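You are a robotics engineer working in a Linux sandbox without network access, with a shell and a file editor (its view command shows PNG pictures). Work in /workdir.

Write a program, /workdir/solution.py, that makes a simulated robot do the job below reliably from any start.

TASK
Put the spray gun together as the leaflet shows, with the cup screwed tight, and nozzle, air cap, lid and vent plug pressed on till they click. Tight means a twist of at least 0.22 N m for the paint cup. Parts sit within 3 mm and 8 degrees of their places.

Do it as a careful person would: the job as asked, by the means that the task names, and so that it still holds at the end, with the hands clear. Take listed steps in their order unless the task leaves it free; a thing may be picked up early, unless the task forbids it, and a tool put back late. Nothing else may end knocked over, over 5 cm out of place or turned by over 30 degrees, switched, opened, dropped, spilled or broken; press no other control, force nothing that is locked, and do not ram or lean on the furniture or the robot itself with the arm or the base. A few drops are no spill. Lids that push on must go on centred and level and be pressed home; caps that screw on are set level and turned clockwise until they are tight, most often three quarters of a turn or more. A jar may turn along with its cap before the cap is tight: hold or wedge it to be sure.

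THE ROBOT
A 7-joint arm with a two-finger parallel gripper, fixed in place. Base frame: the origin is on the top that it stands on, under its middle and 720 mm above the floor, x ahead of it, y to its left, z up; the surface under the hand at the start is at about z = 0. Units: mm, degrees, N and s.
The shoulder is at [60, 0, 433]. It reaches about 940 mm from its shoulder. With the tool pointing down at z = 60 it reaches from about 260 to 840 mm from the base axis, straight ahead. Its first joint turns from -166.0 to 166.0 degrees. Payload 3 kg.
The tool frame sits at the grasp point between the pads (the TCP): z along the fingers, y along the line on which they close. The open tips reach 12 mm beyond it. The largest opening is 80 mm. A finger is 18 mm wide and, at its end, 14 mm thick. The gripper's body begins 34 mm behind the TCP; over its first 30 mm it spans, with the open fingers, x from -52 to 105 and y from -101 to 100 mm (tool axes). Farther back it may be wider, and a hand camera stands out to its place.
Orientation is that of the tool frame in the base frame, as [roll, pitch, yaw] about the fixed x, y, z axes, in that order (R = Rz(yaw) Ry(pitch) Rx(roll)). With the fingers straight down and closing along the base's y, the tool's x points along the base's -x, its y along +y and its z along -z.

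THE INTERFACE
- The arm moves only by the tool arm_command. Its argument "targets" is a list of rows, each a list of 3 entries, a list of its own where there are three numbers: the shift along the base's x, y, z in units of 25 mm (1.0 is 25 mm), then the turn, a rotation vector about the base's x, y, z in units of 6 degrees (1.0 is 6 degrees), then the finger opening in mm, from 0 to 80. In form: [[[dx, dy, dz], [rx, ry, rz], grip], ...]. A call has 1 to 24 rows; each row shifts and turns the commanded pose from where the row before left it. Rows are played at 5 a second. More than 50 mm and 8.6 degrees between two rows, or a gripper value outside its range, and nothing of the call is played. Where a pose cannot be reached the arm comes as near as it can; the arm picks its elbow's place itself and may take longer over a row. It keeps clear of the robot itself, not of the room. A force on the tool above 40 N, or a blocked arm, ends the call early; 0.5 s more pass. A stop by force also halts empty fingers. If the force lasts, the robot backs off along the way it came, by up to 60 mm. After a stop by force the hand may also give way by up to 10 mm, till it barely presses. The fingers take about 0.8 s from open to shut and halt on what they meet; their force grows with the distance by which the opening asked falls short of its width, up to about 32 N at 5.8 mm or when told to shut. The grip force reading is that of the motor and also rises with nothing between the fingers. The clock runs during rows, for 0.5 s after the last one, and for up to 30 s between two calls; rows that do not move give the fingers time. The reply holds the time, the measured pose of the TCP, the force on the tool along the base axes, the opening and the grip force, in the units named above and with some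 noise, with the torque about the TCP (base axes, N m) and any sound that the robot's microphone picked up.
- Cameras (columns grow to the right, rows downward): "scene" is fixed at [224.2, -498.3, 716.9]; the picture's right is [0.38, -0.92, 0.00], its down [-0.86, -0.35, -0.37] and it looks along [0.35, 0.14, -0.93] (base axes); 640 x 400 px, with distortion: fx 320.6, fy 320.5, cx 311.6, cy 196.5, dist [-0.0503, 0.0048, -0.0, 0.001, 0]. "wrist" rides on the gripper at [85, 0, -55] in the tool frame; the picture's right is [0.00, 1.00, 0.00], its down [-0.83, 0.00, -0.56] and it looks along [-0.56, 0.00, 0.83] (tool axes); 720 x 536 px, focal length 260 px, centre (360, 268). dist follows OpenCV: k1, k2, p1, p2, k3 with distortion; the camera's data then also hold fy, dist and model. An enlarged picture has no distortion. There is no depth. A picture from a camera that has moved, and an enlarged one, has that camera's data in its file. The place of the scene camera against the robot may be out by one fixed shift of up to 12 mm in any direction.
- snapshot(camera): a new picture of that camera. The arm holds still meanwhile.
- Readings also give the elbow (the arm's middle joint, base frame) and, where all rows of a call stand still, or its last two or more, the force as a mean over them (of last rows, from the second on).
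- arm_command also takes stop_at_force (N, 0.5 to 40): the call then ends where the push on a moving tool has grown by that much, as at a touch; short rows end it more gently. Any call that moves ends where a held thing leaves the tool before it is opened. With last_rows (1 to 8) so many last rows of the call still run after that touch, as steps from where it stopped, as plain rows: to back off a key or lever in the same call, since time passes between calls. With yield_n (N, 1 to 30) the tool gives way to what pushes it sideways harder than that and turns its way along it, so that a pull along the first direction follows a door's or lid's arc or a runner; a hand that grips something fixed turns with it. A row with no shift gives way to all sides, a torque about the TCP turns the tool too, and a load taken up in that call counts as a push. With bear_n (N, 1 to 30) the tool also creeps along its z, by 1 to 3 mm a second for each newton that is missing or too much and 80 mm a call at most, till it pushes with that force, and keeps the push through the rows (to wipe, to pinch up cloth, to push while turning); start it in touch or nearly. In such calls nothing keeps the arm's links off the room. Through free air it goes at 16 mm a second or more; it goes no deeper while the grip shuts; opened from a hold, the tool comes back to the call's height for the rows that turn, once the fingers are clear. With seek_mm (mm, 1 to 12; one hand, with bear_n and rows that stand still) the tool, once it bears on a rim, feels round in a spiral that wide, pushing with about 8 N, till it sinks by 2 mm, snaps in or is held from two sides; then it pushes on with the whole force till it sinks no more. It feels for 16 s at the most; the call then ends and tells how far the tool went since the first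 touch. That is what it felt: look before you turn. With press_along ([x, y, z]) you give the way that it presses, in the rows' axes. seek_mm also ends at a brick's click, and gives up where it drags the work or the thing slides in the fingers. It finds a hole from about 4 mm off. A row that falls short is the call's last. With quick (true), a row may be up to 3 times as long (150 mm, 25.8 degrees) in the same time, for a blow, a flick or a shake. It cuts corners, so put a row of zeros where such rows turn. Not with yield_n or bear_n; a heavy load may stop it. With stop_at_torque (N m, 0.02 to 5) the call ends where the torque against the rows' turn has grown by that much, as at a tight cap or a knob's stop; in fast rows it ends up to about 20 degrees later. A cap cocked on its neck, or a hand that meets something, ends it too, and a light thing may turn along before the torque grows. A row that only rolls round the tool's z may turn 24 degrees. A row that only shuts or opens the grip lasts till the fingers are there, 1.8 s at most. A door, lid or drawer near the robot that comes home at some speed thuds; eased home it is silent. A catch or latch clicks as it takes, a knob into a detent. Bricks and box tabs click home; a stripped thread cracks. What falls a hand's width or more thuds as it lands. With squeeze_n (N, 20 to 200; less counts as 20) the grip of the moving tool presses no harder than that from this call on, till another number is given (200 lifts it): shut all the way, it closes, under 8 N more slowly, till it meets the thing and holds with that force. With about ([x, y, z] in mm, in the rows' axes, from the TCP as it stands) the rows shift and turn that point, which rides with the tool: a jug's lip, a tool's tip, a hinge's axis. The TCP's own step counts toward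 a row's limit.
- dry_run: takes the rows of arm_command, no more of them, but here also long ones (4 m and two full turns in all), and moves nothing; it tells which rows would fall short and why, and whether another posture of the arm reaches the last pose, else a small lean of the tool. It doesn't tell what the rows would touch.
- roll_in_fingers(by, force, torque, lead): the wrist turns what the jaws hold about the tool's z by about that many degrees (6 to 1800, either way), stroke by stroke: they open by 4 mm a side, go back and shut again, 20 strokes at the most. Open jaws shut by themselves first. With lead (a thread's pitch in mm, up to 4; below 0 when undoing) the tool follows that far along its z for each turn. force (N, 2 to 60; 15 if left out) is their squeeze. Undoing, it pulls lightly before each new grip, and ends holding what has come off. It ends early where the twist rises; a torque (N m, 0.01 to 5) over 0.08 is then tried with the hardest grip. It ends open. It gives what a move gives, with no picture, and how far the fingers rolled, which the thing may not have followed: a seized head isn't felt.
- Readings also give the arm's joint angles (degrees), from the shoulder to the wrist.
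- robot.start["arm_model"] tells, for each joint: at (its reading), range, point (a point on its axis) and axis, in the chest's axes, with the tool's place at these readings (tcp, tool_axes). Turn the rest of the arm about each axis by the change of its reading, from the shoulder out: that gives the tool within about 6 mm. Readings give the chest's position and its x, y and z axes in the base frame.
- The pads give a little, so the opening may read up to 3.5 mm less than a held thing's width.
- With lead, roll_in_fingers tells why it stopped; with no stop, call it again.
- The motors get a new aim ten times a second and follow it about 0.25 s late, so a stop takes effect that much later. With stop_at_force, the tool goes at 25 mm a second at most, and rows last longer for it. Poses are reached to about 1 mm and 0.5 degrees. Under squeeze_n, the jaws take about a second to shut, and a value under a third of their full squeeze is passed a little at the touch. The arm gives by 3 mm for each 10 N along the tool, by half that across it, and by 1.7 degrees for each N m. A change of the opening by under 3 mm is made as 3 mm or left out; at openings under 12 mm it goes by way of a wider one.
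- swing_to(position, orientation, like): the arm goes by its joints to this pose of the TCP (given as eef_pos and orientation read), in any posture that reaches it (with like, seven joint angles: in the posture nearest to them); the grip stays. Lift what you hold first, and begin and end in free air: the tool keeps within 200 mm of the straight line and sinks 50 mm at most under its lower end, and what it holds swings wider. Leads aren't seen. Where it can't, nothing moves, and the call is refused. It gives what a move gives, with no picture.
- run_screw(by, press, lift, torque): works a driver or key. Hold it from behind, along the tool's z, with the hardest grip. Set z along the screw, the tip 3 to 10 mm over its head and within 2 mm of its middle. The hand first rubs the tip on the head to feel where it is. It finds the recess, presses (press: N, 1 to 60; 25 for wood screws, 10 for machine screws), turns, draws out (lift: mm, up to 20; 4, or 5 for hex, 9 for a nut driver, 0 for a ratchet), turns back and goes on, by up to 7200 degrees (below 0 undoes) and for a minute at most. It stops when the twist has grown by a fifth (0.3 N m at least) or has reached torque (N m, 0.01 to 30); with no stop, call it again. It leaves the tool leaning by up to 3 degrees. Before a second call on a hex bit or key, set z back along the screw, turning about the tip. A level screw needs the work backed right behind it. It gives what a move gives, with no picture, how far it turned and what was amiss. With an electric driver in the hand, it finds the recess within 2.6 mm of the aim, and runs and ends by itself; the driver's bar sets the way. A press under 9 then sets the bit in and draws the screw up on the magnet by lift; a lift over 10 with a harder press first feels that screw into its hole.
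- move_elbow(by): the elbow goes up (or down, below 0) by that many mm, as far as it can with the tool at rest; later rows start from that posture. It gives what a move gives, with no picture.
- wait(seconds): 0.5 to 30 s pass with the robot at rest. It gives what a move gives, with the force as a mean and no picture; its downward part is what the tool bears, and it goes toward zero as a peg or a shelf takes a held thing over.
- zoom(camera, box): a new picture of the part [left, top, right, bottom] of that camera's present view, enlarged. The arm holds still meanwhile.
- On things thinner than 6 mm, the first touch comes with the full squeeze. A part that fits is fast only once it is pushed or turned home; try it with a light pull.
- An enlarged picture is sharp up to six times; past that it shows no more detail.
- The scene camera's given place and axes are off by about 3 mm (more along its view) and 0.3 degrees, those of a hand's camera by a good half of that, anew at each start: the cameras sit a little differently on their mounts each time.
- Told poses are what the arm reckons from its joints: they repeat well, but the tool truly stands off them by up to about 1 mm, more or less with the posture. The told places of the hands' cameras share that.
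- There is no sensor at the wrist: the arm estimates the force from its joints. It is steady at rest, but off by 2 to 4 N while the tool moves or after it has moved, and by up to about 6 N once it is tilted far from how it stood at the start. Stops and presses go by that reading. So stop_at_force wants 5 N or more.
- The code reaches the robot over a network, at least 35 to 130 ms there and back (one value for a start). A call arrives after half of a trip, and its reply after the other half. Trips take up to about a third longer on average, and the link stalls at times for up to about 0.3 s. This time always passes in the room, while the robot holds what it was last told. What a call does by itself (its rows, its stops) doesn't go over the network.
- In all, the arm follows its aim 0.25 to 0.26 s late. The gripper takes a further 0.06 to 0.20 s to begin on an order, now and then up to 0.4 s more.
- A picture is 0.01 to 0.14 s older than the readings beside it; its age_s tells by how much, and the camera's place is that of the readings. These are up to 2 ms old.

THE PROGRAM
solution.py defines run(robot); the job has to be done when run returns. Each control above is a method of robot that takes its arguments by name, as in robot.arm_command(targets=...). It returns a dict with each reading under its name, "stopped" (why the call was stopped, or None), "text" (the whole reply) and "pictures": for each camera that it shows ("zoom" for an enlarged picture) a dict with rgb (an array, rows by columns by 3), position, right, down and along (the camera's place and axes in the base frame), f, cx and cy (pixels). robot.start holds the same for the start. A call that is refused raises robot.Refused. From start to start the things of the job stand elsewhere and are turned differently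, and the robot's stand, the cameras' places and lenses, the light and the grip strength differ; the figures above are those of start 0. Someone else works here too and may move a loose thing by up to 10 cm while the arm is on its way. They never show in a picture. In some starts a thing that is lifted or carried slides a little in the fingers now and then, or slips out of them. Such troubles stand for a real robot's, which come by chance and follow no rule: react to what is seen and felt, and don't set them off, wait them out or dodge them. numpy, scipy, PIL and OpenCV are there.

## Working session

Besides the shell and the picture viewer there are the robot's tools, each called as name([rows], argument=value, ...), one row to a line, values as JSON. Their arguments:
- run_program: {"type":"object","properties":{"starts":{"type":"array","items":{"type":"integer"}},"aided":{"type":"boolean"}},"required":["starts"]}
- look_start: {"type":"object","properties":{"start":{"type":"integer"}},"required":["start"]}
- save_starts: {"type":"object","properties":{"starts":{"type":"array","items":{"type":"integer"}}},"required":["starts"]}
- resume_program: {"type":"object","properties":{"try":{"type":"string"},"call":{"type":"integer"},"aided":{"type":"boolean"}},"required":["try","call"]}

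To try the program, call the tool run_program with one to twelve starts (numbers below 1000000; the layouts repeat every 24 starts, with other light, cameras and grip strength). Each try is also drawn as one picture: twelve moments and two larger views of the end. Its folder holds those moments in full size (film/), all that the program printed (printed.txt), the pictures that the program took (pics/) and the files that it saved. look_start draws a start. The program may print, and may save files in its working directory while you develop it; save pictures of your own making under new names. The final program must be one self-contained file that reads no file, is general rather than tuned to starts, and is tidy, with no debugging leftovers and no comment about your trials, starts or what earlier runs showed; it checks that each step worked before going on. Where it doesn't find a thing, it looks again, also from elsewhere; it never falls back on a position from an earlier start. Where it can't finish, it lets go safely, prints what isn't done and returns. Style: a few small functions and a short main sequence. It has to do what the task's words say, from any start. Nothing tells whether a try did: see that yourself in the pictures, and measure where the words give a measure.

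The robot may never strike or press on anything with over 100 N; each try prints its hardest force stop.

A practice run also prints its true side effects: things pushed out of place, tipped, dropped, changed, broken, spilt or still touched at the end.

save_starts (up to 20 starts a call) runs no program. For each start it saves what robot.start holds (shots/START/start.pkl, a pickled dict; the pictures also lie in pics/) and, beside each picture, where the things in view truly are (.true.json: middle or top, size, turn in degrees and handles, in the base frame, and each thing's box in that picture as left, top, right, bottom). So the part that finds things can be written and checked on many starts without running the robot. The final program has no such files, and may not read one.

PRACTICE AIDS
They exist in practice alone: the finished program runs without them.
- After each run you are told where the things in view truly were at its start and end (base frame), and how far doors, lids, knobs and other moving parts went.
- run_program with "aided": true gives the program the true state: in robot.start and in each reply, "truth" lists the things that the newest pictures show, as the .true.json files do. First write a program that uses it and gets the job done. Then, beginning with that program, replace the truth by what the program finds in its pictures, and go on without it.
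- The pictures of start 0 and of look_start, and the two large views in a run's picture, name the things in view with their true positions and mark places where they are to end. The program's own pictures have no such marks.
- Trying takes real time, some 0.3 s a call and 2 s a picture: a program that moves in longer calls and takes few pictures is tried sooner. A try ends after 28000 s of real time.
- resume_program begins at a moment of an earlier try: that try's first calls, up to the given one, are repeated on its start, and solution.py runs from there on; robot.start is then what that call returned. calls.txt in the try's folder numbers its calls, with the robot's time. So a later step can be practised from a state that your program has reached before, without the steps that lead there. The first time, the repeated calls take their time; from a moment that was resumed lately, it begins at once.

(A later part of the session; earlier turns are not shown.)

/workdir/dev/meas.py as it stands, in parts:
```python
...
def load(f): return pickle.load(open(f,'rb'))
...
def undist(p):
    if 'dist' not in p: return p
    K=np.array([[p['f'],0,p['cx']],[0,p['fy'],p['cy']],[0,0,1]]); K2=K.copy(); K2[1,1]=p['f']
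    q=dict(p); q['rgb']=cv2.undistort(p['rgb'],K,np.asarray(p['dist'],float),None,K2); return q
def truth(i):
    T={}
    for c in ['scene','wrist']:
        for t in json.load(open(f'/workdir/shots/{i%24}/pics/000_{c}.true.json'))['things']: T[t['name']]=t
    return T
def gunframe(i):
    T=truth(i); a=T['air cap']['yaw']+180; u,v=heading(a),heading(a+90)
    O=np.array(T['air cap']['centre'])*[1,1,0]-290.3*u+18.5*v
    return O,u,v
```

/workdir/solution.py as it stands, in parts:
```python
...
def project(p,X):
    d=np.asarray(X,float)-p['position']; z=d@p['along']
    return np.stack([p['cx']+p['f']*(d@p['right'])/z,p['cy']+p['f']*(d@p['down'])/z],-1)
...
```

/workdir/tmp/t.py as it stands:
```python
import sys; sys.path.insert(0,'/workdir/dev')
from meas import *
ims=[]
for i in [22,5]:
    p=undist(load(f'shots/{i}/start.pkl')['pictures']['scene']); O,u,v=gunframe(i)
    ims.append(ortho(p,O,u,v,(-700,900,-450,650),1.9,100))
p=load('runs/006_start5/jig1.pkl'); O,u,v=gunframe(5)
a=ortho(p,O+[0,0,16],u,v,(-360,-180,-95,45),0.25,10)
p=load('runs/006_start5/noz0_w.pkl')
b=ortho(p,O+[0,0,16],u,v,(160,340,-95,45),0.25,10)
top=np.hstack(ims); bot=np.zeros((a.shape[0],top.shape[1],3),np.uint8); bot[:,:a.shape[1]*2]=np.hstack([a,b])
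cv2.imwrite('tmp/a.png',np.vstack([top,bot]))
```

View /workdir/tmp/a.png

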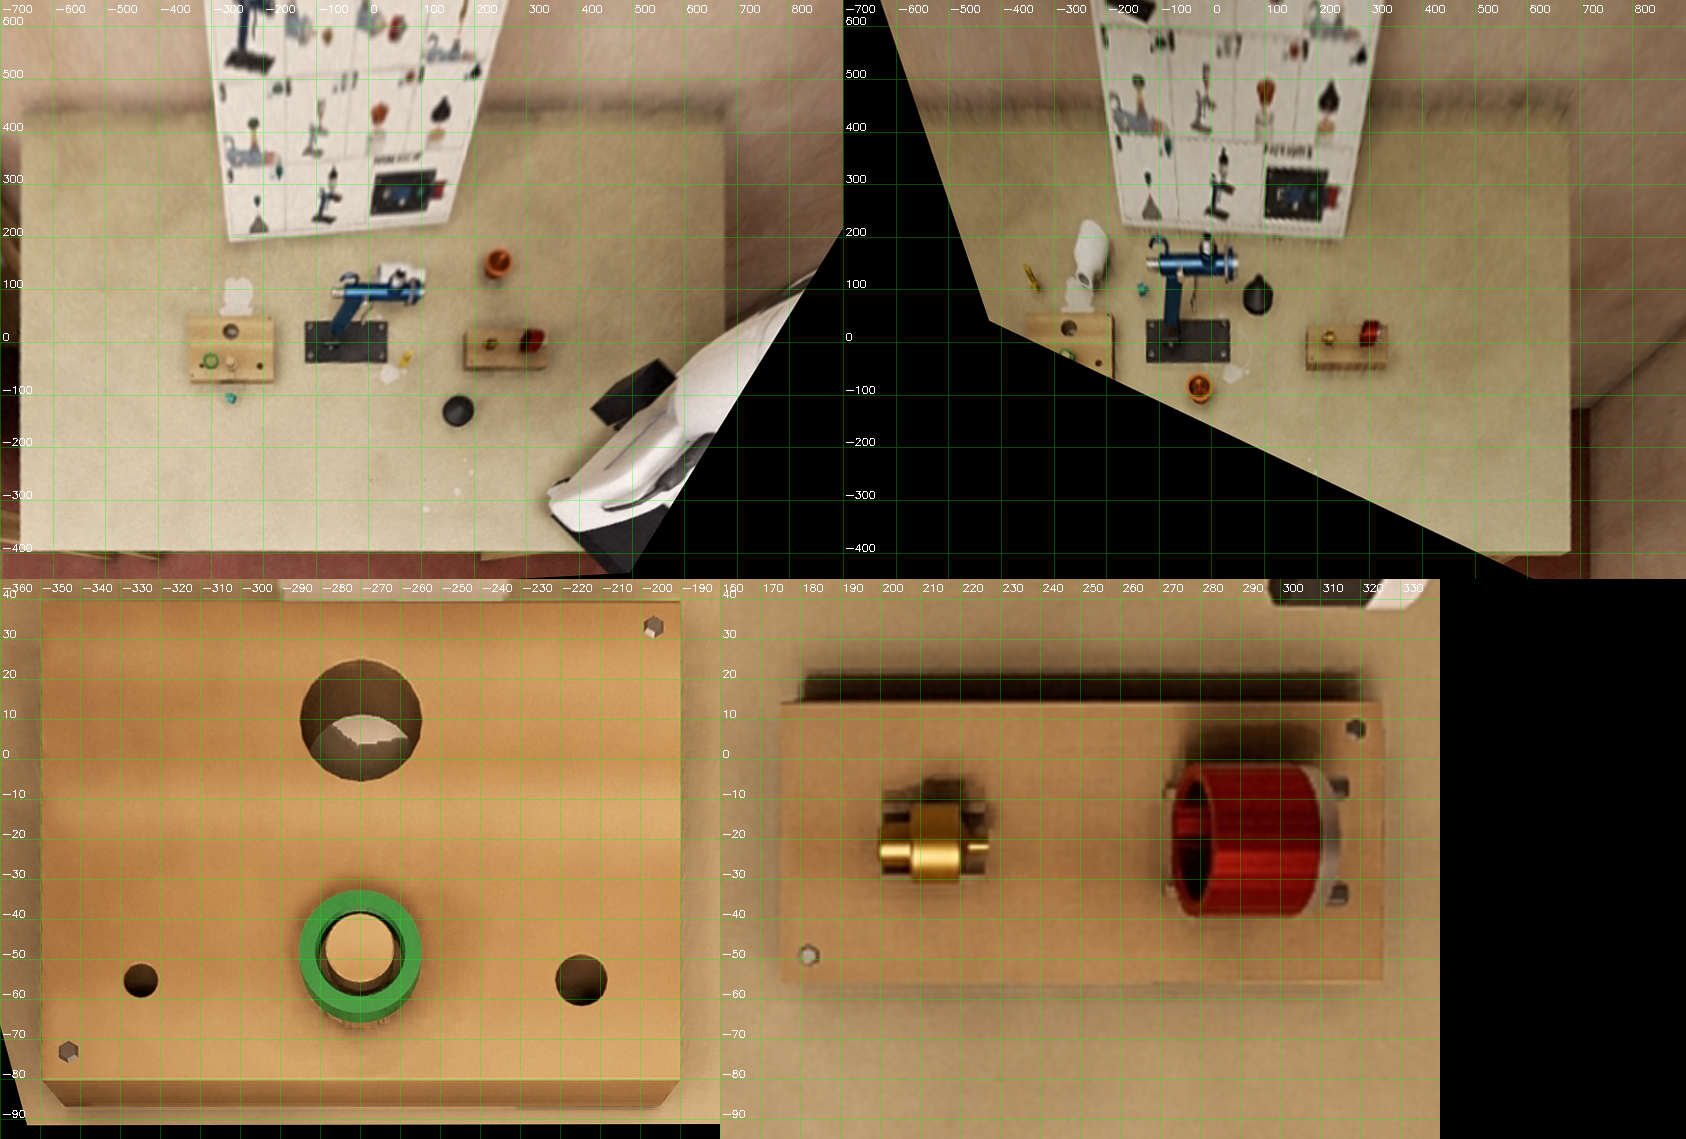

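```bash
cd /workdir; mkdir -p src
cat > src/10_geometry.py <<'E'
"""Put the spray gun together: nozzle, air cap, strainer, seal, cup, sieve, lid, vent plug.

Units are mm, N and degrees (joint angles in radians). A pose is a 4 x 4 matrix.
"""
from collections import namedtuple

import cv2
import numpy as np
from scipy.spatial.transform import Rotation

X, Y, Z = np.eye(3)


class Trouble(Exception):
    """A step did not go as planned."""


# ---------------------------------------------------------------- geometry

def norm(v):
    return np.linalg.norm(v, axis=-1)


def unit(v):
    v = np.asarray(v, float)
    return v / np.maximum(norm(v), 1e-9)[..., None]


def heading(degrees):
    return np.array([np.cos(np.radians(degrees)), np.sin(np.radians(degrees)), 0.0])


def angle_between(a, b):
    return np.degrees(np.arccos(np.clip((unit(a) * unit(b)).sum(-1), -1, 1)))


def shift(offset):
    pose = np.eye(4)
    pose[:3, 3] = offset
    return pose


def spin(axis, degrees):
    pose = np.eye(4)
    pose[:3, :3] = Rotation.from_rotvec(np.multiply(axis, degrees), degrees=True).as_matrix()
    return pose


def frame(origin, z, x=None):
    """The pose at origin with this z axis, and its x axis as near to x as can be."""
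    z = unit(z)
    if x is None or norm(np.cross(z, x)) < 1e-6:
        x = X if abs(z[0]) < 0.9 else Y
    y = unit(np.cross(z, x))
    pose = shift(origin)
    pose[:3, :3] = np.column_stack([np.cross(y, z), y, z])
    return pose


def inverse(pose):
    return np.linalg.inv(pose)


def carry(pose, points):
    """Points given in the pose's frame, in the outer frame."""
    return np.asarray(points, float) @ pose[:3, :3].T + pose[:3, 3]


def local(pose, points):
    """Points of the outer frame, in the pose's frame."""
    return (np.asarray(points, float) - pose[:3, 3]) @ pose[:3, :3]


def difference(start, end):
    """The shift and the rotation vector (degrees) that lead from one pose to the other."""
    turn = Rotation.from_matrix(end[:3, :3] @ start[:3, :3].T).as_rotvec(degrees=True)
    return end[:3, 3] - start[:3, 3], turn


def grid(*values):
    return np.stack(np.meshgrid(*values, indexing="ij"), -1).reshape(-1, len(values)).astype(float)


E
cat > src/20_kinematics.py <<'E'
# ---------------------------------------------------------------- the arm's kinematics and shape

SHOULDER = np.array([60.0, 0.0, 433.0])
UPPER_ARM = np.array([82.5, 0.0, 316.0])
FOREARM = np.array([-82.5, 0.0, 384.0])
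WRIST_TO_TCP = np.array([-88.0, 0.0, 207.0])
JOINT_AXES = (2, 1, 2, 1, 2, 1, 2)
JOINT_RANGE = np.radians([[-164, 164], [-99, 99], [-164, 164], [6, 174], [-164, 164], [-33, 179], [-209, 119]])

# Balls (x, y, z, radius) that fill each link, in that link's frame.
LINK_BALLS = [np.array(balls, float) for balls in (
    [(0, 0, -190, 60), (0, 0, -130, 58), (0, -30, -60, 58), (0, -70, 0, 58), (0, 0, 0, 58)],
    [(0, 70, 0, 58), (0, 35, 60, 58), (0, 0, 120, 58), (0, 0, 180, 58)],
    [(0, 0, 235, 58), (45, 30, 280, 55), (82, 55, 316, 55)],
    [(0, 0, 0, 55), (0, -55, 0, 55), (-40, -30, 40, 55), (-82, 0, 75, 58), (-82, 0, 120, 58)],
    [(0, 0, -230, 58), (0, 35, -190, 50), (0, 70, -150, 40), (0, 85, -110, 36), (0, 90, -70, 36),
     (0, 85, -30, 42), (0, 80, 0, 50), (0, 35, 0, 52)],
    [(0, 0, 0, 54), (-45, 0, 0, 52), (-88, 0, -25, 50), (-88, 0, 20, 50)])]
HAND_BALLS = np.vstack([
    grid([-16, 0, 16], np.linspace(-96, 96, 15), [-39], [8]),
    grid([0], np.linspace(-80, 80, 7), [-58, -84], [27]),
    grid([-47], [-14, 0, 14], [-50], [8]), grid([-40], [-8, 8], [-58, -72], [17]),
    [(91, 0, -62, 25), (65, 0, -78, 11), (45, 0, -86, 11), (0, 0, -135, 54), (0, -55, -127, 30),
     (0, -78, -122, 24), (0, 70, -118, 16), (0, 92, -105, 16)]])
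FINGER_BALLS = np.vstack([
    grid([-9, -3, 3, 9], [0, 7, 14], [12], [0]), grid([-9, 9], [0, 14], [6, 0, -7], [0]),
    grid([-3, 3], [7], [5, -3], [6]), grid([-4, 4], [15], [-14], [7]), grid([-4, 4], [20], [-26], [8])])
LINK_MARGIN = 8.0


def twist(frames, axis, angle):
    """Rotation matrices, turned about one of their own axes."""
    i, j = (axis + 1) % 3, (axis + 2) % 3
    cos, sin = np.cos(angle)[:, None], np.sin(angle)[:, None]
    out = frames.copy()
    out[..., i] = cos * frames[..., i] + sin * frames[..., j]
    out[..., j] = cos * frames[..., j] - sin * frames[..., i]
    return out


def link_frames(postures):
    """Axes and origins of the seven links for an array of postures; the last is the tool."""
    axes, frames = [], np.tile(np.eye(3), (len(postures), 1, 1))
    for axis, angle in zip(JOINT_AXES, postures.T):
        frames = twist(frames, axis, angle)
        axes.append(frames)
    shoulder = np.tile(SHOULDER, (len(postures), 1))
    elbow = shoulder + axes[2] @ UPPER_ARM
    wrist = elbow + axes[3] @ FOREARM
    return axes, [shoulder, shoulder, shoulder, elbow, wrist, wrist, wrist + axes[5] @ WRIST_TO_TCP]


def postures_for(pose):
    """The postures that reach a tool pose, sampled over the last joint."""
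    q7 = np.radians(np.arange(-205.0, 118.0, 4.0))
    sixth = twist(np.tile(pose[:3, :3], (len(q7), 1, 1)), 2, -q7)
    reach = pose[:3, 3] - sixth @ WRIST_TO_TCP - SHOULDER
    a, b = norm(UPPER_ARM), norm(FOREARM)
    seen = np.einsum("nij,ni->nj", sixth, reach)
    with np.errstate(invalid="ignore"):
        q4 = np.radians(angle_between(UPPER_ARM, FOREARM)) + np.arccos((norm(reach) ** 2 - a * a - b * b) / (2 * a * b))
        across = UPPER_ARM[0] * np.cos(q4) - UPPER_ARM[2] * np.sin(q4) + FOREARM[0]
        along = UPPER_ARM[0] * np.sin(q4) + UPPER_ARM[2] * np.cos(q4) + FOREARM[2]
        roll = np.arcsin(-seen[:, 1] / across)
    found = []
    for q5 in (roll, np.pi - roll):
        q6 = np.arctan2(across * np.cos(q5), along) - np.arctan2(seen[:, 0], seen[:, 2])
        third = twist(twist(twist(sixth, 1, -q6), 2, -q5), 1, -q4)
        for side in (1, -1):
            q1 = np.arctan2(side * third[:, 1, 2], side * third[:, 0, 2])
            q2 = side * np.arccos(np.clip(third[:, 2, 2], -1, 1))
            q3 = np.arctan2(side * third[:, 2, 1], -side * third[:, 2, 0])
            found.append(np.column_stack([q1, q2, q3, q4, q5, q6, q7]))
    found = np.vstack(found)
    middle = JOINT_RANGE.mean(1)
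    found = (found[np.isfinite(found).all(1)] - middle + np.pi) % (2 * np.pi) - np.pi + middle
    return found[joint_room(found) > 0]


def joint_room(postures):
    """How far the nearest joint limit is, in degrees."""
    return np.degrees(np.minimum(postures - JOINT_RANGE[:, 0], JOINT_RANGE[:, 1] - postures).min(-1))


def follow(postures, pose):
    """Move the postures as little as possible to a tool pose nearby; tells which of them got there."""
    for _ in range(6):
        axes, origins = link_frames(postures)
        hinges = [frames[:, :, axis] for frames, axis in zip(axes, JOINT_AXES)]
        jacobian = np.stack([np.hstack([np.cross(hinge, origins[6] - origin), 200 * hinge])
                             for hinge, origin in zip(hinges, origins)], -1)
        turn = Rotation.from_matrix(pose[:3, :3] @ axes[6].transpose(0, 2, 1)).as_rotvec()
        error = np.hstack([pose[:3, 3] - origins[6], 200 * turn])
        normal = jacobian @ jacobian.transpose(0, 2, 1) + 30 * np.eye(6)
        step = (jacobian.transpose(0, 2, 1) @ np.linalg.solve(normal, error[..., None]))[..., 0]
        postures = postures + step / np.maximum(1, np.abs(step).max(1, keepdims=True) / 0.3)
    return postures, norm(error) < 1.0


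def hand_balls(opening):
    """The hand and both fingers as balls in the tool frame."""
    finger = FINGER_BALLS + [0, opening / 2, 0, 0]
    return np.vstack([HAND_BALLS, finger, finger * [1, -1, 1, 1]])


def link_balls(postures, tool_balls):
    """For each link, the centres (postures, balls, 3) and the radii of its balls."""
    return [(np.einsum("nij,kj->nki", frames, balls[:, :3]) + origin[:, None], balls[:, 3])
            for frames, origin, balls in zip(*link_frames(postures), LINK_BALLS + [tool_balls])]


def strain(postures):
    """A cost that favours postures with the elbow up, a straight wrist and room at the limits."""
    room = np.degrees(np.minimum(postures - JOINT_RANGE[:, 0], JOINT_RANGE[:, 1] - postures))
    cramped = (np.maximum(0, 1 - room / [25, 15, 25, 12, 25, 20, 25]) ** 2).sum(1)
    stretched = np.maximum(0, 1 - (np.degrees(postures[:, 3]) - 27) / 25) ** 2
    return 3 * cramped + 3 * stretched + 0.25 * postures[:, 2] ** 2 + 0.2 * postures[:, 4] ** 2


E
cat > src/30_room.py <<'E'
# ---------------------------------------------------------------- obstacles and paths

Block = namedtuple("Block", "pose half round")


def box(pose, low, high):
    low, high = np.array(low, float), np.array(high, float)
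    return Block(pose @ shift((low + high) / 2), (high - low) / 2, False)


def rod(pose, start, end, radius):
    start, end = np.array(start, float), np.array(end, float)
    return Block(pose @ frame((start + end) / 2, end - start), np.array([radius, radius, norm(end - start) / 2]), True)


def block_distance(block, points):
    p = np.abs(local(block.pose, points))
    if block.round:
        over = np.column_stack([np.hypot(p[:, 0], p[:, 1]), p[:, 2]]) - block.half[1:]
    else:
        over = p - block.half
    return norm(np.maximum(over, 0)) + np.minimum(over.max(1), 0)


def gap_to(blocks, centres, radii, far=40.0):
    """For each set of balls (sets, balls, 3), its clearance from the blocks, up to far."""
    points, radii = centres.reshape(-1, 3), np.tile(radii, len(centres))
    low, high = (points - radii[:, None] - far).T.copy(), (points + radii[:, None] + far).T.copy()
    gaps = np.full(len(points), far)
    for block in blocks:
        middle, extent = block.pose[:3, 3], np.abs(block.pose[:3, :3]) @ block.half
        near = np.flatnonzero(low[2] < middle[2] + extent[2])
        for k in range(3):
            near = near[(low[k, near] < middle[k] + extent[k]) & (high[k, near] > middle[k] - extent[k])]
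        if len(near):
            gaps[near] = np.minimum(gaps[near], block_distance(block, points[near]) - radii[near])
    return gaps.reshape(len(centres), -1).min(1)


BASE = np.eye(4)
STAND = [box(BASE, (-198, -130, 72), (149, 219, 101)), rod(BASE, (10, 0, 0), (10, 0, 75), 115),
         rod(BASE, (-160, 172, 100), (-160, 172, 1300), 28), rod(BASE, (-160, 172, 100), (-160, 172, 116), 46),
         rod(BASE, (60, 0, 100), (60, 0, 240), 72), box(BASE, (-98, -92, 100), (70, 92, 200))]


class Room:
    """Everything that the arm has to keep clear of, as named lists of blocks."""

    def __init__(self, scene_camera):
        self.things = {"stand": STAND, "table": [box(BASE, (-2000, -2000, -200), (2000, 2000, 0))],
                       "scene camera": [box(shift(scene_camera), (-45, -45, -35), (45, 45, 400))]}
        self.random = np.random.default_rng(0)

    def blocks(self, without=()):
        return [block for name, blocks in self.things.items() if name not in without for block in blocks]

    def tool_gap(self, poses, balls, without=()):
        """The clearance of balls that ride on the tool, for an array of tool poses."""
        centres = np.einsum("nij,kj->nki", poses[:, :3, :3], balls[:, :3]) + poses[:, None, :3, 3]
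        return gap_to(self.blocks(without), centres, balls[:, 3], far=15.0)

    def arm_gap(self, postures, tool_balls, with_tool=True):
        """The clearance of the arm from the room and from itself, for an array of postures."""
        links = link_balls(postures, tool_balls)

        def joined(*which):
            return np.concatenate([links[k][0] for k in which], 1), np.concatenate([links[k][1] for k in which])

        def apart(one, other):
            return (norm(one[0][:, :, None] - other[0][:, None]) - one[1][:, None] - other[1]).min((1, 2))

        big = tool_balls[:, 3] > 10
        hand = links[6][0][:, big], links[6][1][big]
        gaps = [gap_to(self.blocks(), *joined(2, 3, 4, 5)) - LINK_MARGIN,
                apart(joined(4, 5), joined(0, 1)), apart(hand, joined(0, 1, 2, 3)) - 5,
                apart(hand, (links[4][0][:, :4], links[4][1][:4])) + 10]
        if with_tool:
            gaps.append(gap_to(self.blocks(), *links[6]))
        return np.min(gaps, 0)

    def route(self, start, goal, tool_balls):
        """Postures between which the arm can swing freely from start to goal, or None."""
        at_ends = self.arm_gap(np.array([start, goal]), tool_balls)

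        def free(a, b):
            steps = np.linspace(a, b, int(np.degrees(np.abs(b - a).max()) / 1.5) + 2)
            from_ends = np.degrees(np.abs(steps[:, None] - [start, goal]).max(2))
            needed = np.minimum(18.0, (at_ends - 1.5 + 0.5 * from_ends).min(1))
            return all((self.arm_gap(steps[k], tool_balls) >= needed[k]).all()
                       for k in (slice(2, None, 5), slice(None)) if len(steps[k]))

        path = [start, goal] if free(start, goal) else self.grow_trees(start, goal, free)
        if path is None:
            return None
        short = [0]
        while short[-1] < len(path) - 1:
            here = short[-1]
            short.append(next(k for k in range(len(path) - 1, here, -1) if k == here + 1 or free(path[here], path[k])))
        return [path[k] for k in short]

    def grow_trees(self, start, goal, free):
        """Grow a tree of postures from each end until the two meet."""
        trees = [[[start]], [[goal]]]
        for count in range(1, 700):
            own, other = trees[count % 2], trees[1 - count % 2]
            aim = start + self.random.random() * (goal - start) + self.random.normal(0, 0.35 + count / 500, 7)
            aim = np.clip(aim, JOINT_RANGE[:, 0] + 0.08, JOINT_RANGE[:, 1] - 0.08)
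            branch = min(own, key=lambda b: norm(b[-1] - aim))
            new = branch[-1] + unit(aim - branch[-1]) * min(norm(aim - branch[-1]), self.random.uniform(0.2, 0.9))
            if not free(branch[-1], new):
                continue
            own.append(branch + [new])
            for meeting in sorted(other, key=lambda b: norm(b[-1] - new))[:2]:
                if free(new, meeting[-1]):
                    path = own[-1] + meeting[::-1]
                    return path if count % 2 == 0 else path[::-1]
        return None

    def postures_along(self, poses, tool_balls):
        """Postures at the first pose from which straight moves lead through the other poses, and their costs."""
        first = postures = postures_for(poses[0])
        costs = strain(first)
        for k, pose in enumerate(poses):
            if not len(postures):
                break
            moved, there = follow(postures, pose) if k else (postures, True)
            gaps = self.arm_gap(moved, tool_balls, with_tool=False)
            good = there & (joint_room(moved) > 2.5) & (gaps > 0) & (np.abs(moved - postures).max(1) < 0.8)
            costs = np.maximum(costs, strain(moved) + np.maximum(0, 1 - gaps / 20))
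            first, postures, costs = first[good], moved[good], costs[good]
        return first, costs


def gentle_legs(start, goal):
    """Split a swing so that the tool stays near the straight line of each leg."""
    tool = link_frames(np.linspace(start, goal, 13))[1][6]
    straight = np.linspace(tool[0], tool[-1], 13)
    if norm(tool - straight).max() < 110 and tool[:, 2].min() > straight[:, 2].min() - 25:
        return [goal]
    middle = (start + goal) / 2
    return gentle_legs(start, middle) + gentle_legs(middle, goal)


E
cat > dev/build.sh <<'E'
#!/bin/bash
cd /workdir; cat src/*.py "$@" > solution.py
E
chmod +x dev/build.sh
cat src/*.py > tmp/t.py; cat >> tmp/t.py <<'E'
import sys,time; sys.path.insert(0,'/workdir/dev')
import meas
ims=[]
for i in [4,6,15,18,19,20]:
    s=meas.load(f'shots/{i}/start.pkl'); p=meas.undist(s['pictures']['scene']); im=p['rgb'][:,:,::-1].copy()
    q=np.radians([s['joint angles']])
    for c,r in link_balls(q,hand_balls(80)):
        for x,rr in zip(c[0],r):
            d=(x-p['position'])@p['along']
            if d>100:
                pts=meas.project(p,carry(frame(x,x-p['position']),[rr*heading(a) for a in range(0,360,15)]))
                cv2.polylines(im,[pts.astype(np.int32)],True,(0,160,0),1)
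    ims.append(im)
cv2.imwrite('tmp/a.png',np.vstack([np.hstack(ims[:3]),np.hstack(ims[3:])]))
room=Room(p['position']); t=time.time()
for k in range(10): room.arm_gap(np.repeat(q,40,0),hand_balls(80))
print((time.time()-t)/10,room.arm_gap(q,hand_balls(80)))
t=time.time(); f,c=room.postures_along([frame([500,100,100],-Z,-X),frame([500,100,20],-Z,-X)],hand_balls(80)); print(time.time()-t,len(f),np.degrees(f[np.argmin(c)]).round())
E
python3 tmp/t.py
```

```text
0.001881551742553711 [32.]
0.0077152252197265625 33 [ 14.  28.  -1. 143.   2.   9.  11.]
```

View /workdir/tmp/a.png

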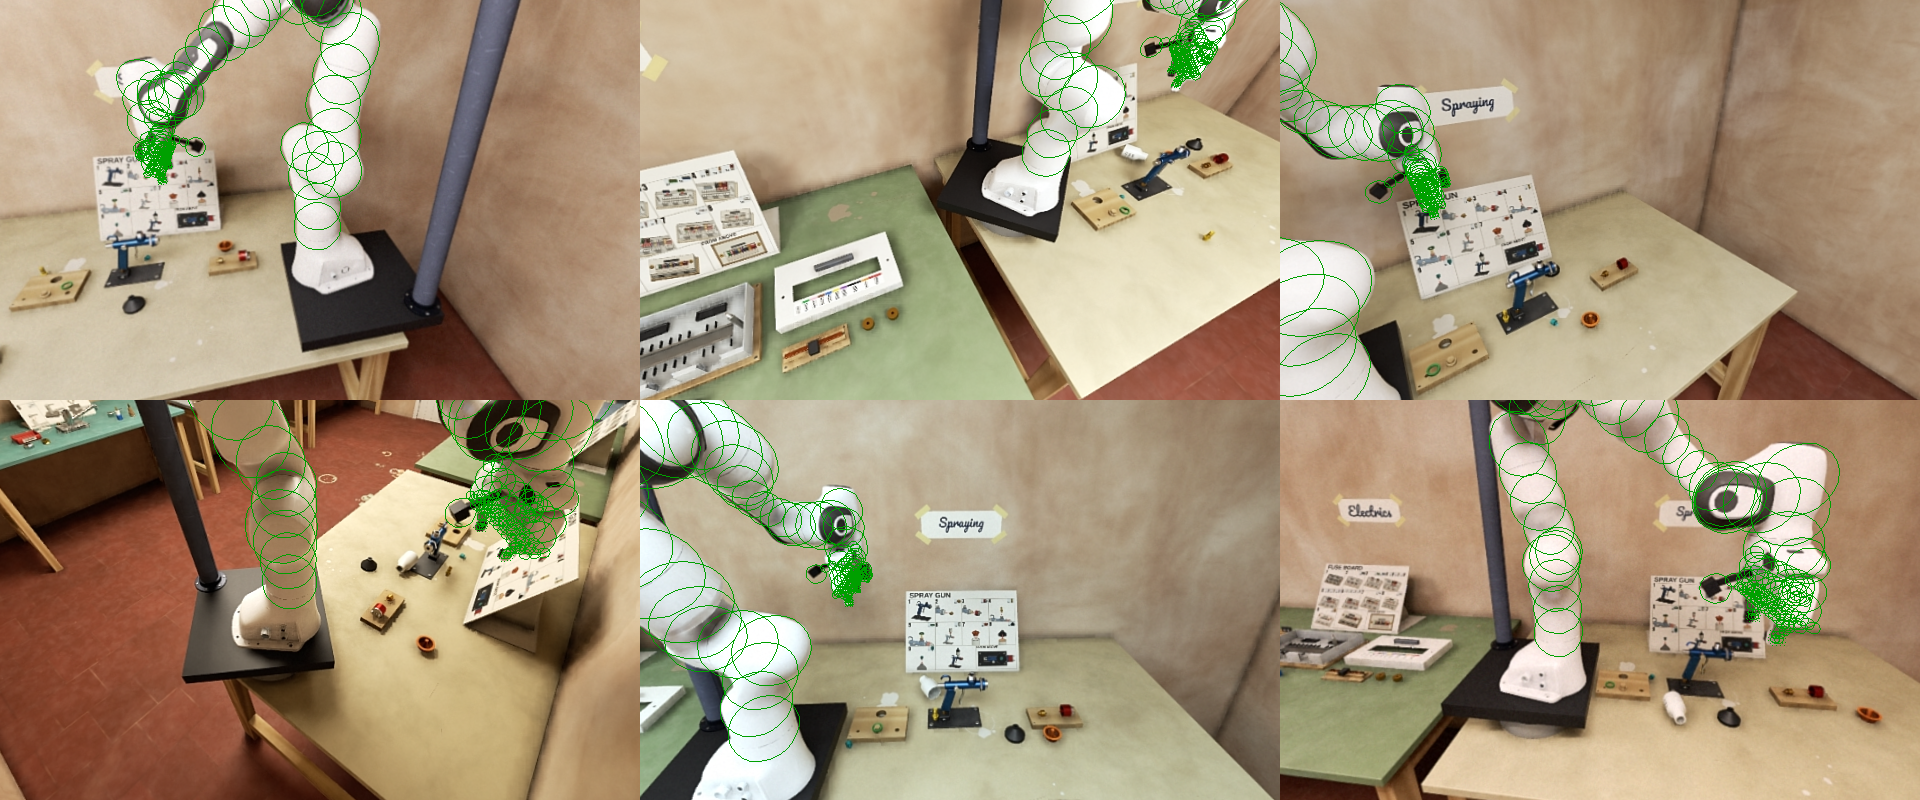

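```bash
cd /workdir; python3 -c "
import cv2,numpy as np
im=cv2.imread('tmp/a.png')
a=im[30:200,90:260]; b=im[420:660,1660:1900]; c=im[470:620,760:910]
cv2.imwrite('tmp/b.png',np.hstack([cv2.resize(x,(500,500),interpolation=cv2.INTER_CUBIC) for x in (a,b,c)]))"
```

```text
(no output)
```

View /workdir/tmp/b.png

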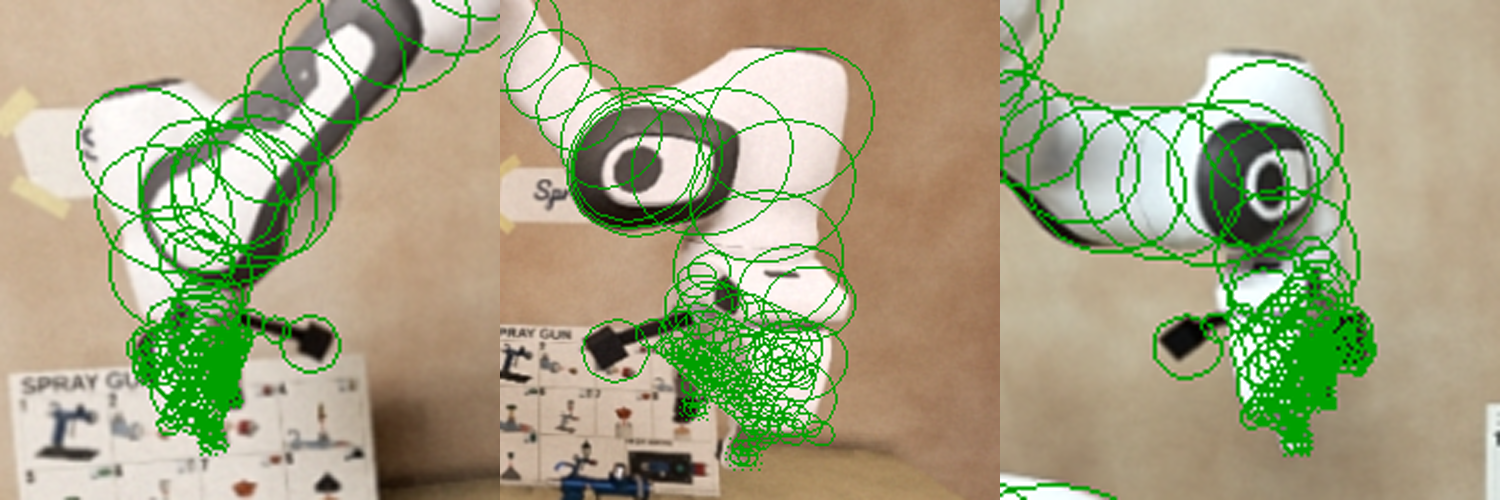

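```bash
cd /workdir; python3 - <<'E'
s=open('src/20_kinematics.py').read()
s=s.replace("[(0, 0, 0, 54), (-45, 0, 0, 52), (-88, 0, -25, 50), (-88, 0, 20, 50)])]","[(0, 0, 0, 54), (-45, 0, 0, 52), (-52, 0, -38, 48), (-90, 0, -45, 52), (-88, 0, -10, 50), (-88, 0, 25, 50)])]")
open('src/20_kinematics.py','w').write(s)
E
cat > src/40_arm.py <<'E'
# ---------------------------------------------------------------- the arm

MOUNT = frame((85, 0, -55), (-0.5623, 0, 0.8269), Y)
LENS = (259.6, 360.0, 268.0)
PICTURE_SIZE = np.array([720, 536])


def tool_for_view(target, look, up, distance):
    """The tool pose at which the hand camera sees the target in the part of its picture that the hand leaves free."""
    camera = frame(target - unit(look) * distance, look, np.cross(up, look)) @ spin(X, -10)
    return camera @ inverse(MOUNT)


class Arm:
    """Moves the robot and keeps its latest readings."""

    def __init__(self, robot, room):
        self.robot, self.room = robot, room
        self.opening = 80.0
        self.load = np.zeros((0, 4))
        self.heard = ""
        self.read(robot.start)
        self.told_mount = inverse(self.pose) @ Picture(robot.start["pictures"]["wrist"]).pose
        self.mount = self.told_mount

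    def read(self, reply):
        self.pose = shift(reply["eef_pos"])
        self.pose[:3, :3] = Rotation.from_euler("xyz", reply["orientation"], degrees=True).as_matrix()
        self.posture = np.radians(reply["joint angles"])
        self.width = reply["gripper_width"]
        self.force = np.array(reply["ft_force"], float)
        self.torque = np.array(reply["wrist_torque"], float)
        return reply

    def call(self, control, **arguments):
        try:
            reply = getattr(self.robot, control)(**arguments)
        except self.robot.Refused as refusal:
            raise Trouble(f"{control} was refused: {refusal}") from None
        self.heard += " ".join(line for line in reply.get("text", "").splitlines() if "click" in line)
        return self.read(reply) if "eef_pos" in reply else reply

    def balls(self):
        return np.vstack([hand_balls(self.width), self.load])

    def rows(self, pose, step, turn):
        move, rotation = difference(self.pose, pose)
        count = int(max(norm(move) / step, norm(rotation) / turn)) + 1
        return [[(move / count / 25).tolist(), (rotation / count / 6).tolist(), self.opening]] * count

    def play(self, rows, **options):
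        """Play rows of any number; gives the reason if they were stopped."""
        for first in range(0, len(rows), 24):
            stopped = self.call("arm_command", targets=rows[first:first + 24], **options)["stopped"]
            if stopped:
                return stopped
        return None

    def line(self, pose, step=25.0, turn=7.0, **options):
        return self.play(self.rows(pose, step, turn), **options)

    def rest(self, count=1, **options):
        return self.play([[[0, 0, 0], [0, 0, 0], self.opening]] * count, **options)

    def grip(self, opening, **options):
        self.opening = float(opening)
        self.rest(1, **options)

    def travel(self, pose, posture):
        """Swing to a tool pose, in this posture, round all obstacles."""
        path = self.room.route(self.posture, posture, self.balls())
        if path is None:
            raise Trouble("no free path")
        for leg in [leg for a, b in zip(path, path[1:]) for leg in gentle_legs(a, b)]:
            axes, origins = link_frames(leg[None])
            reply = self.call("swing_to", position=origins[6][0].tolist(), like=np.degrees(leg).tolist(),
                              orientation=Rotation.from_matrix(axes[6][0]).as_euler("xyz", degrees=True).tolist())
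            if reply["stopped"]:
                raise Trouble("a swing was stopped: " + reply["stopped"])
        if norm(self.pose[:3, 3] - pose[:3, 3]) > 5:
            raise Trouble("a swing fell short")

    def choose(self, options, balls=None, effort=40):
        """Of (cost, poses) options, the index and the first posture of the cheapest that the arm can follow."""
        balls = self.balls() if balls is None else balls
        found = []
        for index in np.argsort([cost for cost, _ in options]):
            cost, poses = options[index]
            if found and (cost > min(found)[0] or len(found) >= effort):
                break
            postures, costs = self.room.postures_along(poses, balls)
            if len(postures):
                costs = cost + costs + 0.1 * norm(postures - self.posture)
                found.append((costs.min(), index, postures[np.argmin(costs)]))
        return sorted(found)

    def go_to_best(self, options):
        """Travel to the first pose of the best option that works; gives that option's index."""
        problem = Trouble("out of reach")
        for _, index, posture in self.choose(options)[:4]:
            try:
                self.travel(options[index][1][0], posture)
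                return index
            except Trouble as trouble:
                problem = trouble
        raise problem

    def picture(self, points=None):
        """A picture of the hand camera, enlarged so that it just holds the points."""
        if points is None:
            picture = Picture(self.call("snapshot", camera="wrist")["pictures"]["wrist"])
        else:
            seen = local(self.pose @ self.mount, points)
            pixels = np.clip(LENS[0] * seen[:, :2] / np.maximum(seen[:, 2:], 20) + LENS[1:], 0, PICTURE_SIZE)
            size = PICTURE_SIZE * np.clip(((np.ptp(pixels, axis=0) + 12) / PICTURE_SIZE).max(), 1 / 6, 1)
            corner = np.clip((pixels.min(0) + pixels.max(0) - size) / 2, 0, PICTURE_SIZE - size)
            area = np.concatenate([corner, corner + size]).round().astype(int).tolist()
            picture = Picture(self.call("zoom", camera="wrist", box=area)["pictures"]["zoom"])
        picture.tool = picture.pose @ inverse(self.told_mount)
        picture.pose = picture.tool @ self.mount
        picture.opening = self.width
        return picture


E
cat > src/35_picture.py <<'E'
# ---------------------------------------------------------------- pictures

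class Picture:
    """A picture without distortion, and the camera that took it."""

    def __init__(self, shot):
        self.rgb, self.f, self.centre = np.ascontiguousarray(shot["rgb"]), shot["f"], np.array([shot["cx"], shot["cy"]])
        self.pose = frame(shot["position"], shot["along"], np.array(shot["right"]))
        self.tool, self.opening = None, 0.0
        if "dist" in shot:
            lens = np.array([[self.f, 0, shot["cx"]], [0, self.f, shot["cy"]], [0, 0, 1]])
            self.rgb = cv2.undistort(self.rgb, lens, np.array(shot["dist"], float))

    @property
    def eye(self):
        return self.pose[:3, 3]

    def project(self, points):
        seen = local(self.pose, points)
        return self.f * seen[..., :2] / np.maximum(seen[..., 2:], 1.0) + self.centre

    def rays(self, pixels):
        flat = (np.asarray(pixels, float) - self.centre) / self.f
        return unit(np.concatenate([flat, np.ones_like(flat[..., :1])], -1) @ self.pose[:3, :3].T)

    def at_height(self, pixels, z):
        rays = self.rays(pixels)
        return self.eye + rays * (z - self.eye[2]) / np.minimum(rays[..., 2:], -1e-3)

    def holds(self, pixels, border=2):
        return ((pixels > border) & (pixels < np.array(self.rgb.shape[1::-1]) - 1 - border)).all(-1)


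E
python3 - <<'E'
import sys; sys.path.insert(0,'/workdir/dev')
from meas import *
D={}
for i in range(24):
    O,u,v=gunframe(i); s=load(f'/workdir/shots/{i}/start.pkl')
    D[i]=dict(tcp=s['eef_pos'],O=O.round(1).tolist(),a=truth(i)['air cap']['yaw']+180,T={n:(t['centre'],t['yaw'],t['tilt']) for n,t in truth(i).items()})
open('/workdir/dev/truthtab.py','w').write('TRUTH='+repr(D)+'\n')
E
cat > dev/collect.py <<'E'
import pickle
def keep(name,p,**kw):
    d=dict(p.__dict__); d['rgb']=cv2.imencode('.png',d['rgb'])[1]; d.update(kw); pickle.dump(d,open(name+'.pkl','wb'))
def run(robot):
    cap=[t for t in robot.start['truth'] if t['name'] in('cup lid','paint cup','cup seal')]
    lay=min(TRUTH,key=lambda i:sum(norm(np.array(TRUTH[i]['T'][t['name']][0])-t['centre']) for t in cap)); D=TRUTH[lay]; print('layout',lay)
    G=shift(D['O'])@spin(Z,D['a'])
    room=Room(robot.start['pictures']['scene']['position']); arm=Arm(robot,room)
    room.things['bench']=[box(G,(-2000,440,0),(2000,900,2000)),box(G,(-110,-30,0),(50,30,165)),box(G,(-450,-280,0),(450,200,52)),
        box(G@shift((0,135,0))@spin(X,-27),(-320,0,0),(320,200,300))]
    def view(target,d,tilts=(0,15,30),pref=None,away=None):
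        opts=[]
        for az in range(0,360,15):
            for t in tilts:
                for laz in ([0] if t==0 else range(0,360,30)):
                    look=-Z*np.cos(np.radians(t))+heading(laz)*np.sin(np.radians(t))
                    P=tool_for_view(target,look,heading(az),d)
                    c=abs(t-tilts[0])/15+(0 if pref is None else 4*abs(heading(az)@pref))+(0 if away is None else 3*max(0,1-angle_between(look,away)/35))
                    opts.append((c,[P]))
        ok=room.tool_gap(np.array([o[1][0] for o in opts]),arm.balls())>10
        opts=[o for o,k in zip(opts,ok) if k]
        arm.go_to_best(opts); arm.rest(); return arm.pose@MOUNT@np.append(spin(X,10)[:3,2],0)
    pads=grid([-9,9],[-56,56],[-8,12])
    keep('fing0',arm.picture(carry(arm.pose,pads)))
    for k,(du,t) in enumerate([(0,(0,15)),(-120,(30,15))]):
        view(carry(G,(du,-20,0)),520,t,G[:3,0]); keep(f'survey{k}',arm.picture())
        for j,(a,b) in enumerate([(-480,40),(-40,480)]): keep(f'survey{k}{j}',arm.picture(carry(G,grid([a,b],[-280,200],[0]))))
        keep(f'fing{k+1}',arm.picture(carry(arm.pose,pads)))
    # the gun, from one place with the last joint turned
    P=frame(carry(G,(0,0,235)),-Z,G[:3,0]); best=None
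    opts=[(0,[P@spin(Z,a+b) for b in (-90,-60,-30,0,30,60,90)]) for a in (0,90,180,270)]
    i=arm.go_to_best(opts)
    for k,b in enumerate((0,3,6)):
        arm.line(opts[i][1][b],turn=8); arm.rest(); keep(f'gun{k}',arm.picture(carry(G,grid([-100,50],[-18,18],[110,162]))))
    for n,(c,yaw,tilt) in D['T'].items():
        if 'leaflet' in n: continue
        last=None; c=np.array(c); r={'paint cup':50,'cup lid':36,'cup sieve':32}.get(n,25)
        for k in range(2):
            try: last=view(c,190 if k else 230,(30,45,15) if k else (15,0,30),away=last)[:3]
            except Trouble as e: print(n,k,e); continue
            keep(n.split()[-1]+str(k),arm.picture(c+grid([-r,r],[-r,r],[-r/2,r/2])))
E
dev/build.sh dev/truthtab.py dev/collect.py
```

```text
(no output)
```

run_program(starts=[0,11], aided=true)

```text
start 0: the program ran to its end; ended at 107 s after 90 calls; force stops 0; side effects: none; picture: runs/009_start0/film.png
truly, at the start (base frame, mm): paint strainer middle [429.0, -421.0, 19.0], turned -170.0 degrees; cup seal middle [756.0, -261.0, 21.0], turned -162.0 degrees; cup sieve middle [350.0, -178.0, 16.0], turned 41.0 degrees; fluid nozzle middle [237.0, -277.0, 28.0], turned -90.0 degrees; air cap middle [161.0, -278.0, 35.0], turned 0.0 degrees; paint cup middle [479.0, -192.0, 24.0], turned -36.0 degrees; cup lid middle [88.0, -389.0, 18.0], turned -118.0 degrees; vent plug middle [508.0, -394.0, 8.0], turned -63.0 degrees; spray gun leaflet middle [399.0, -564.0, 133.0], turned 178.0 degrees
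truly, at the end (base frame, mm): paint strainer middle [429.0, -421.0, 19.0], turned -170.0 degrees; cup seal middle [756.0, -261.0, 21.0], turned -162.0 degrees; cup sieve middle [350.0, -178.0, 16.0], turned 41.0 degrees; fluid nozzle middle [237.0, -277.0, 28.0], turned -90.0 degrees; air cap middle [161.0, -278.0, 35.0], turned 0.0 degrees; paint cup middle [479.0, -192.0, 24.0], turned -36.0 degrees; cup lid middle [88.0, -389.0, 18.0], turned -118.0 degrees; vent plug middle [508.0, -394.0, 8.0], turned -63.0 degrees; spray gun leaflet middle [399.0, -564.0, 133.0], turned 178.0 degrees
layout 0

start 11: the program ran to its end; ended at 100 s after 83 calls; force stops 0; side effects: none; picture: runs/009_start11/film.png
truly, at the start (base frame, mm): paint strainer middle [213.0, 352.0, 19.0], turned 55.0 degrees; cup seal middle [92.0, 230.0, 21.0], turned 20.0 degrees; cup sieve middle [806.0, 177.0, 16.0], turned -65.0 degrees; fluid nozzle middle [613.0, 227.0, 28.0], turned 90.0 degrees; air cap middle [690.0, 228.0, 35.0], turned 180.0 degrees; paint cup middle [370.0, 374.0, 24.0], turned 171.0 degrees; cup lid middle [630.0, 328.0, 18.0], turned 62.0 degrees; vent plug middle [277.0, 248.0, 13.0], turned 162.0 degrees; spray gun leaflet middle [455.0, 541.0, 133.0], turned -1.0 degrees
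truly, at the end (base frame, mm): paint strainer middle [213.0, 352.0, 19.0], turned 55.0 degrees; cup seal middle [92.0, 230.0, 21.0], turned 20.0 degrees; cup sieve middle [806.0, 177.0, 16.0], turned -65.0 degrees; fluid nozzle middle [613.0, 227.0, 28.0], turned 90.0 degrees; air cap middle [690.0, 228.0, 35.0], turned 180.0 degrees; paint cup middle [370.0, 374.0, 24.0], turned 171.0 degrees; cup lid middle [630.0, 328.0, 18.0], turned 62.0 degrees; vent plug middle [277.0, 248.0, 13.0], turned 162.0 degrees; spray gun leaflet middle [455.0, 541.0, 133.0], turned -1.0 degrees
layout 11
```

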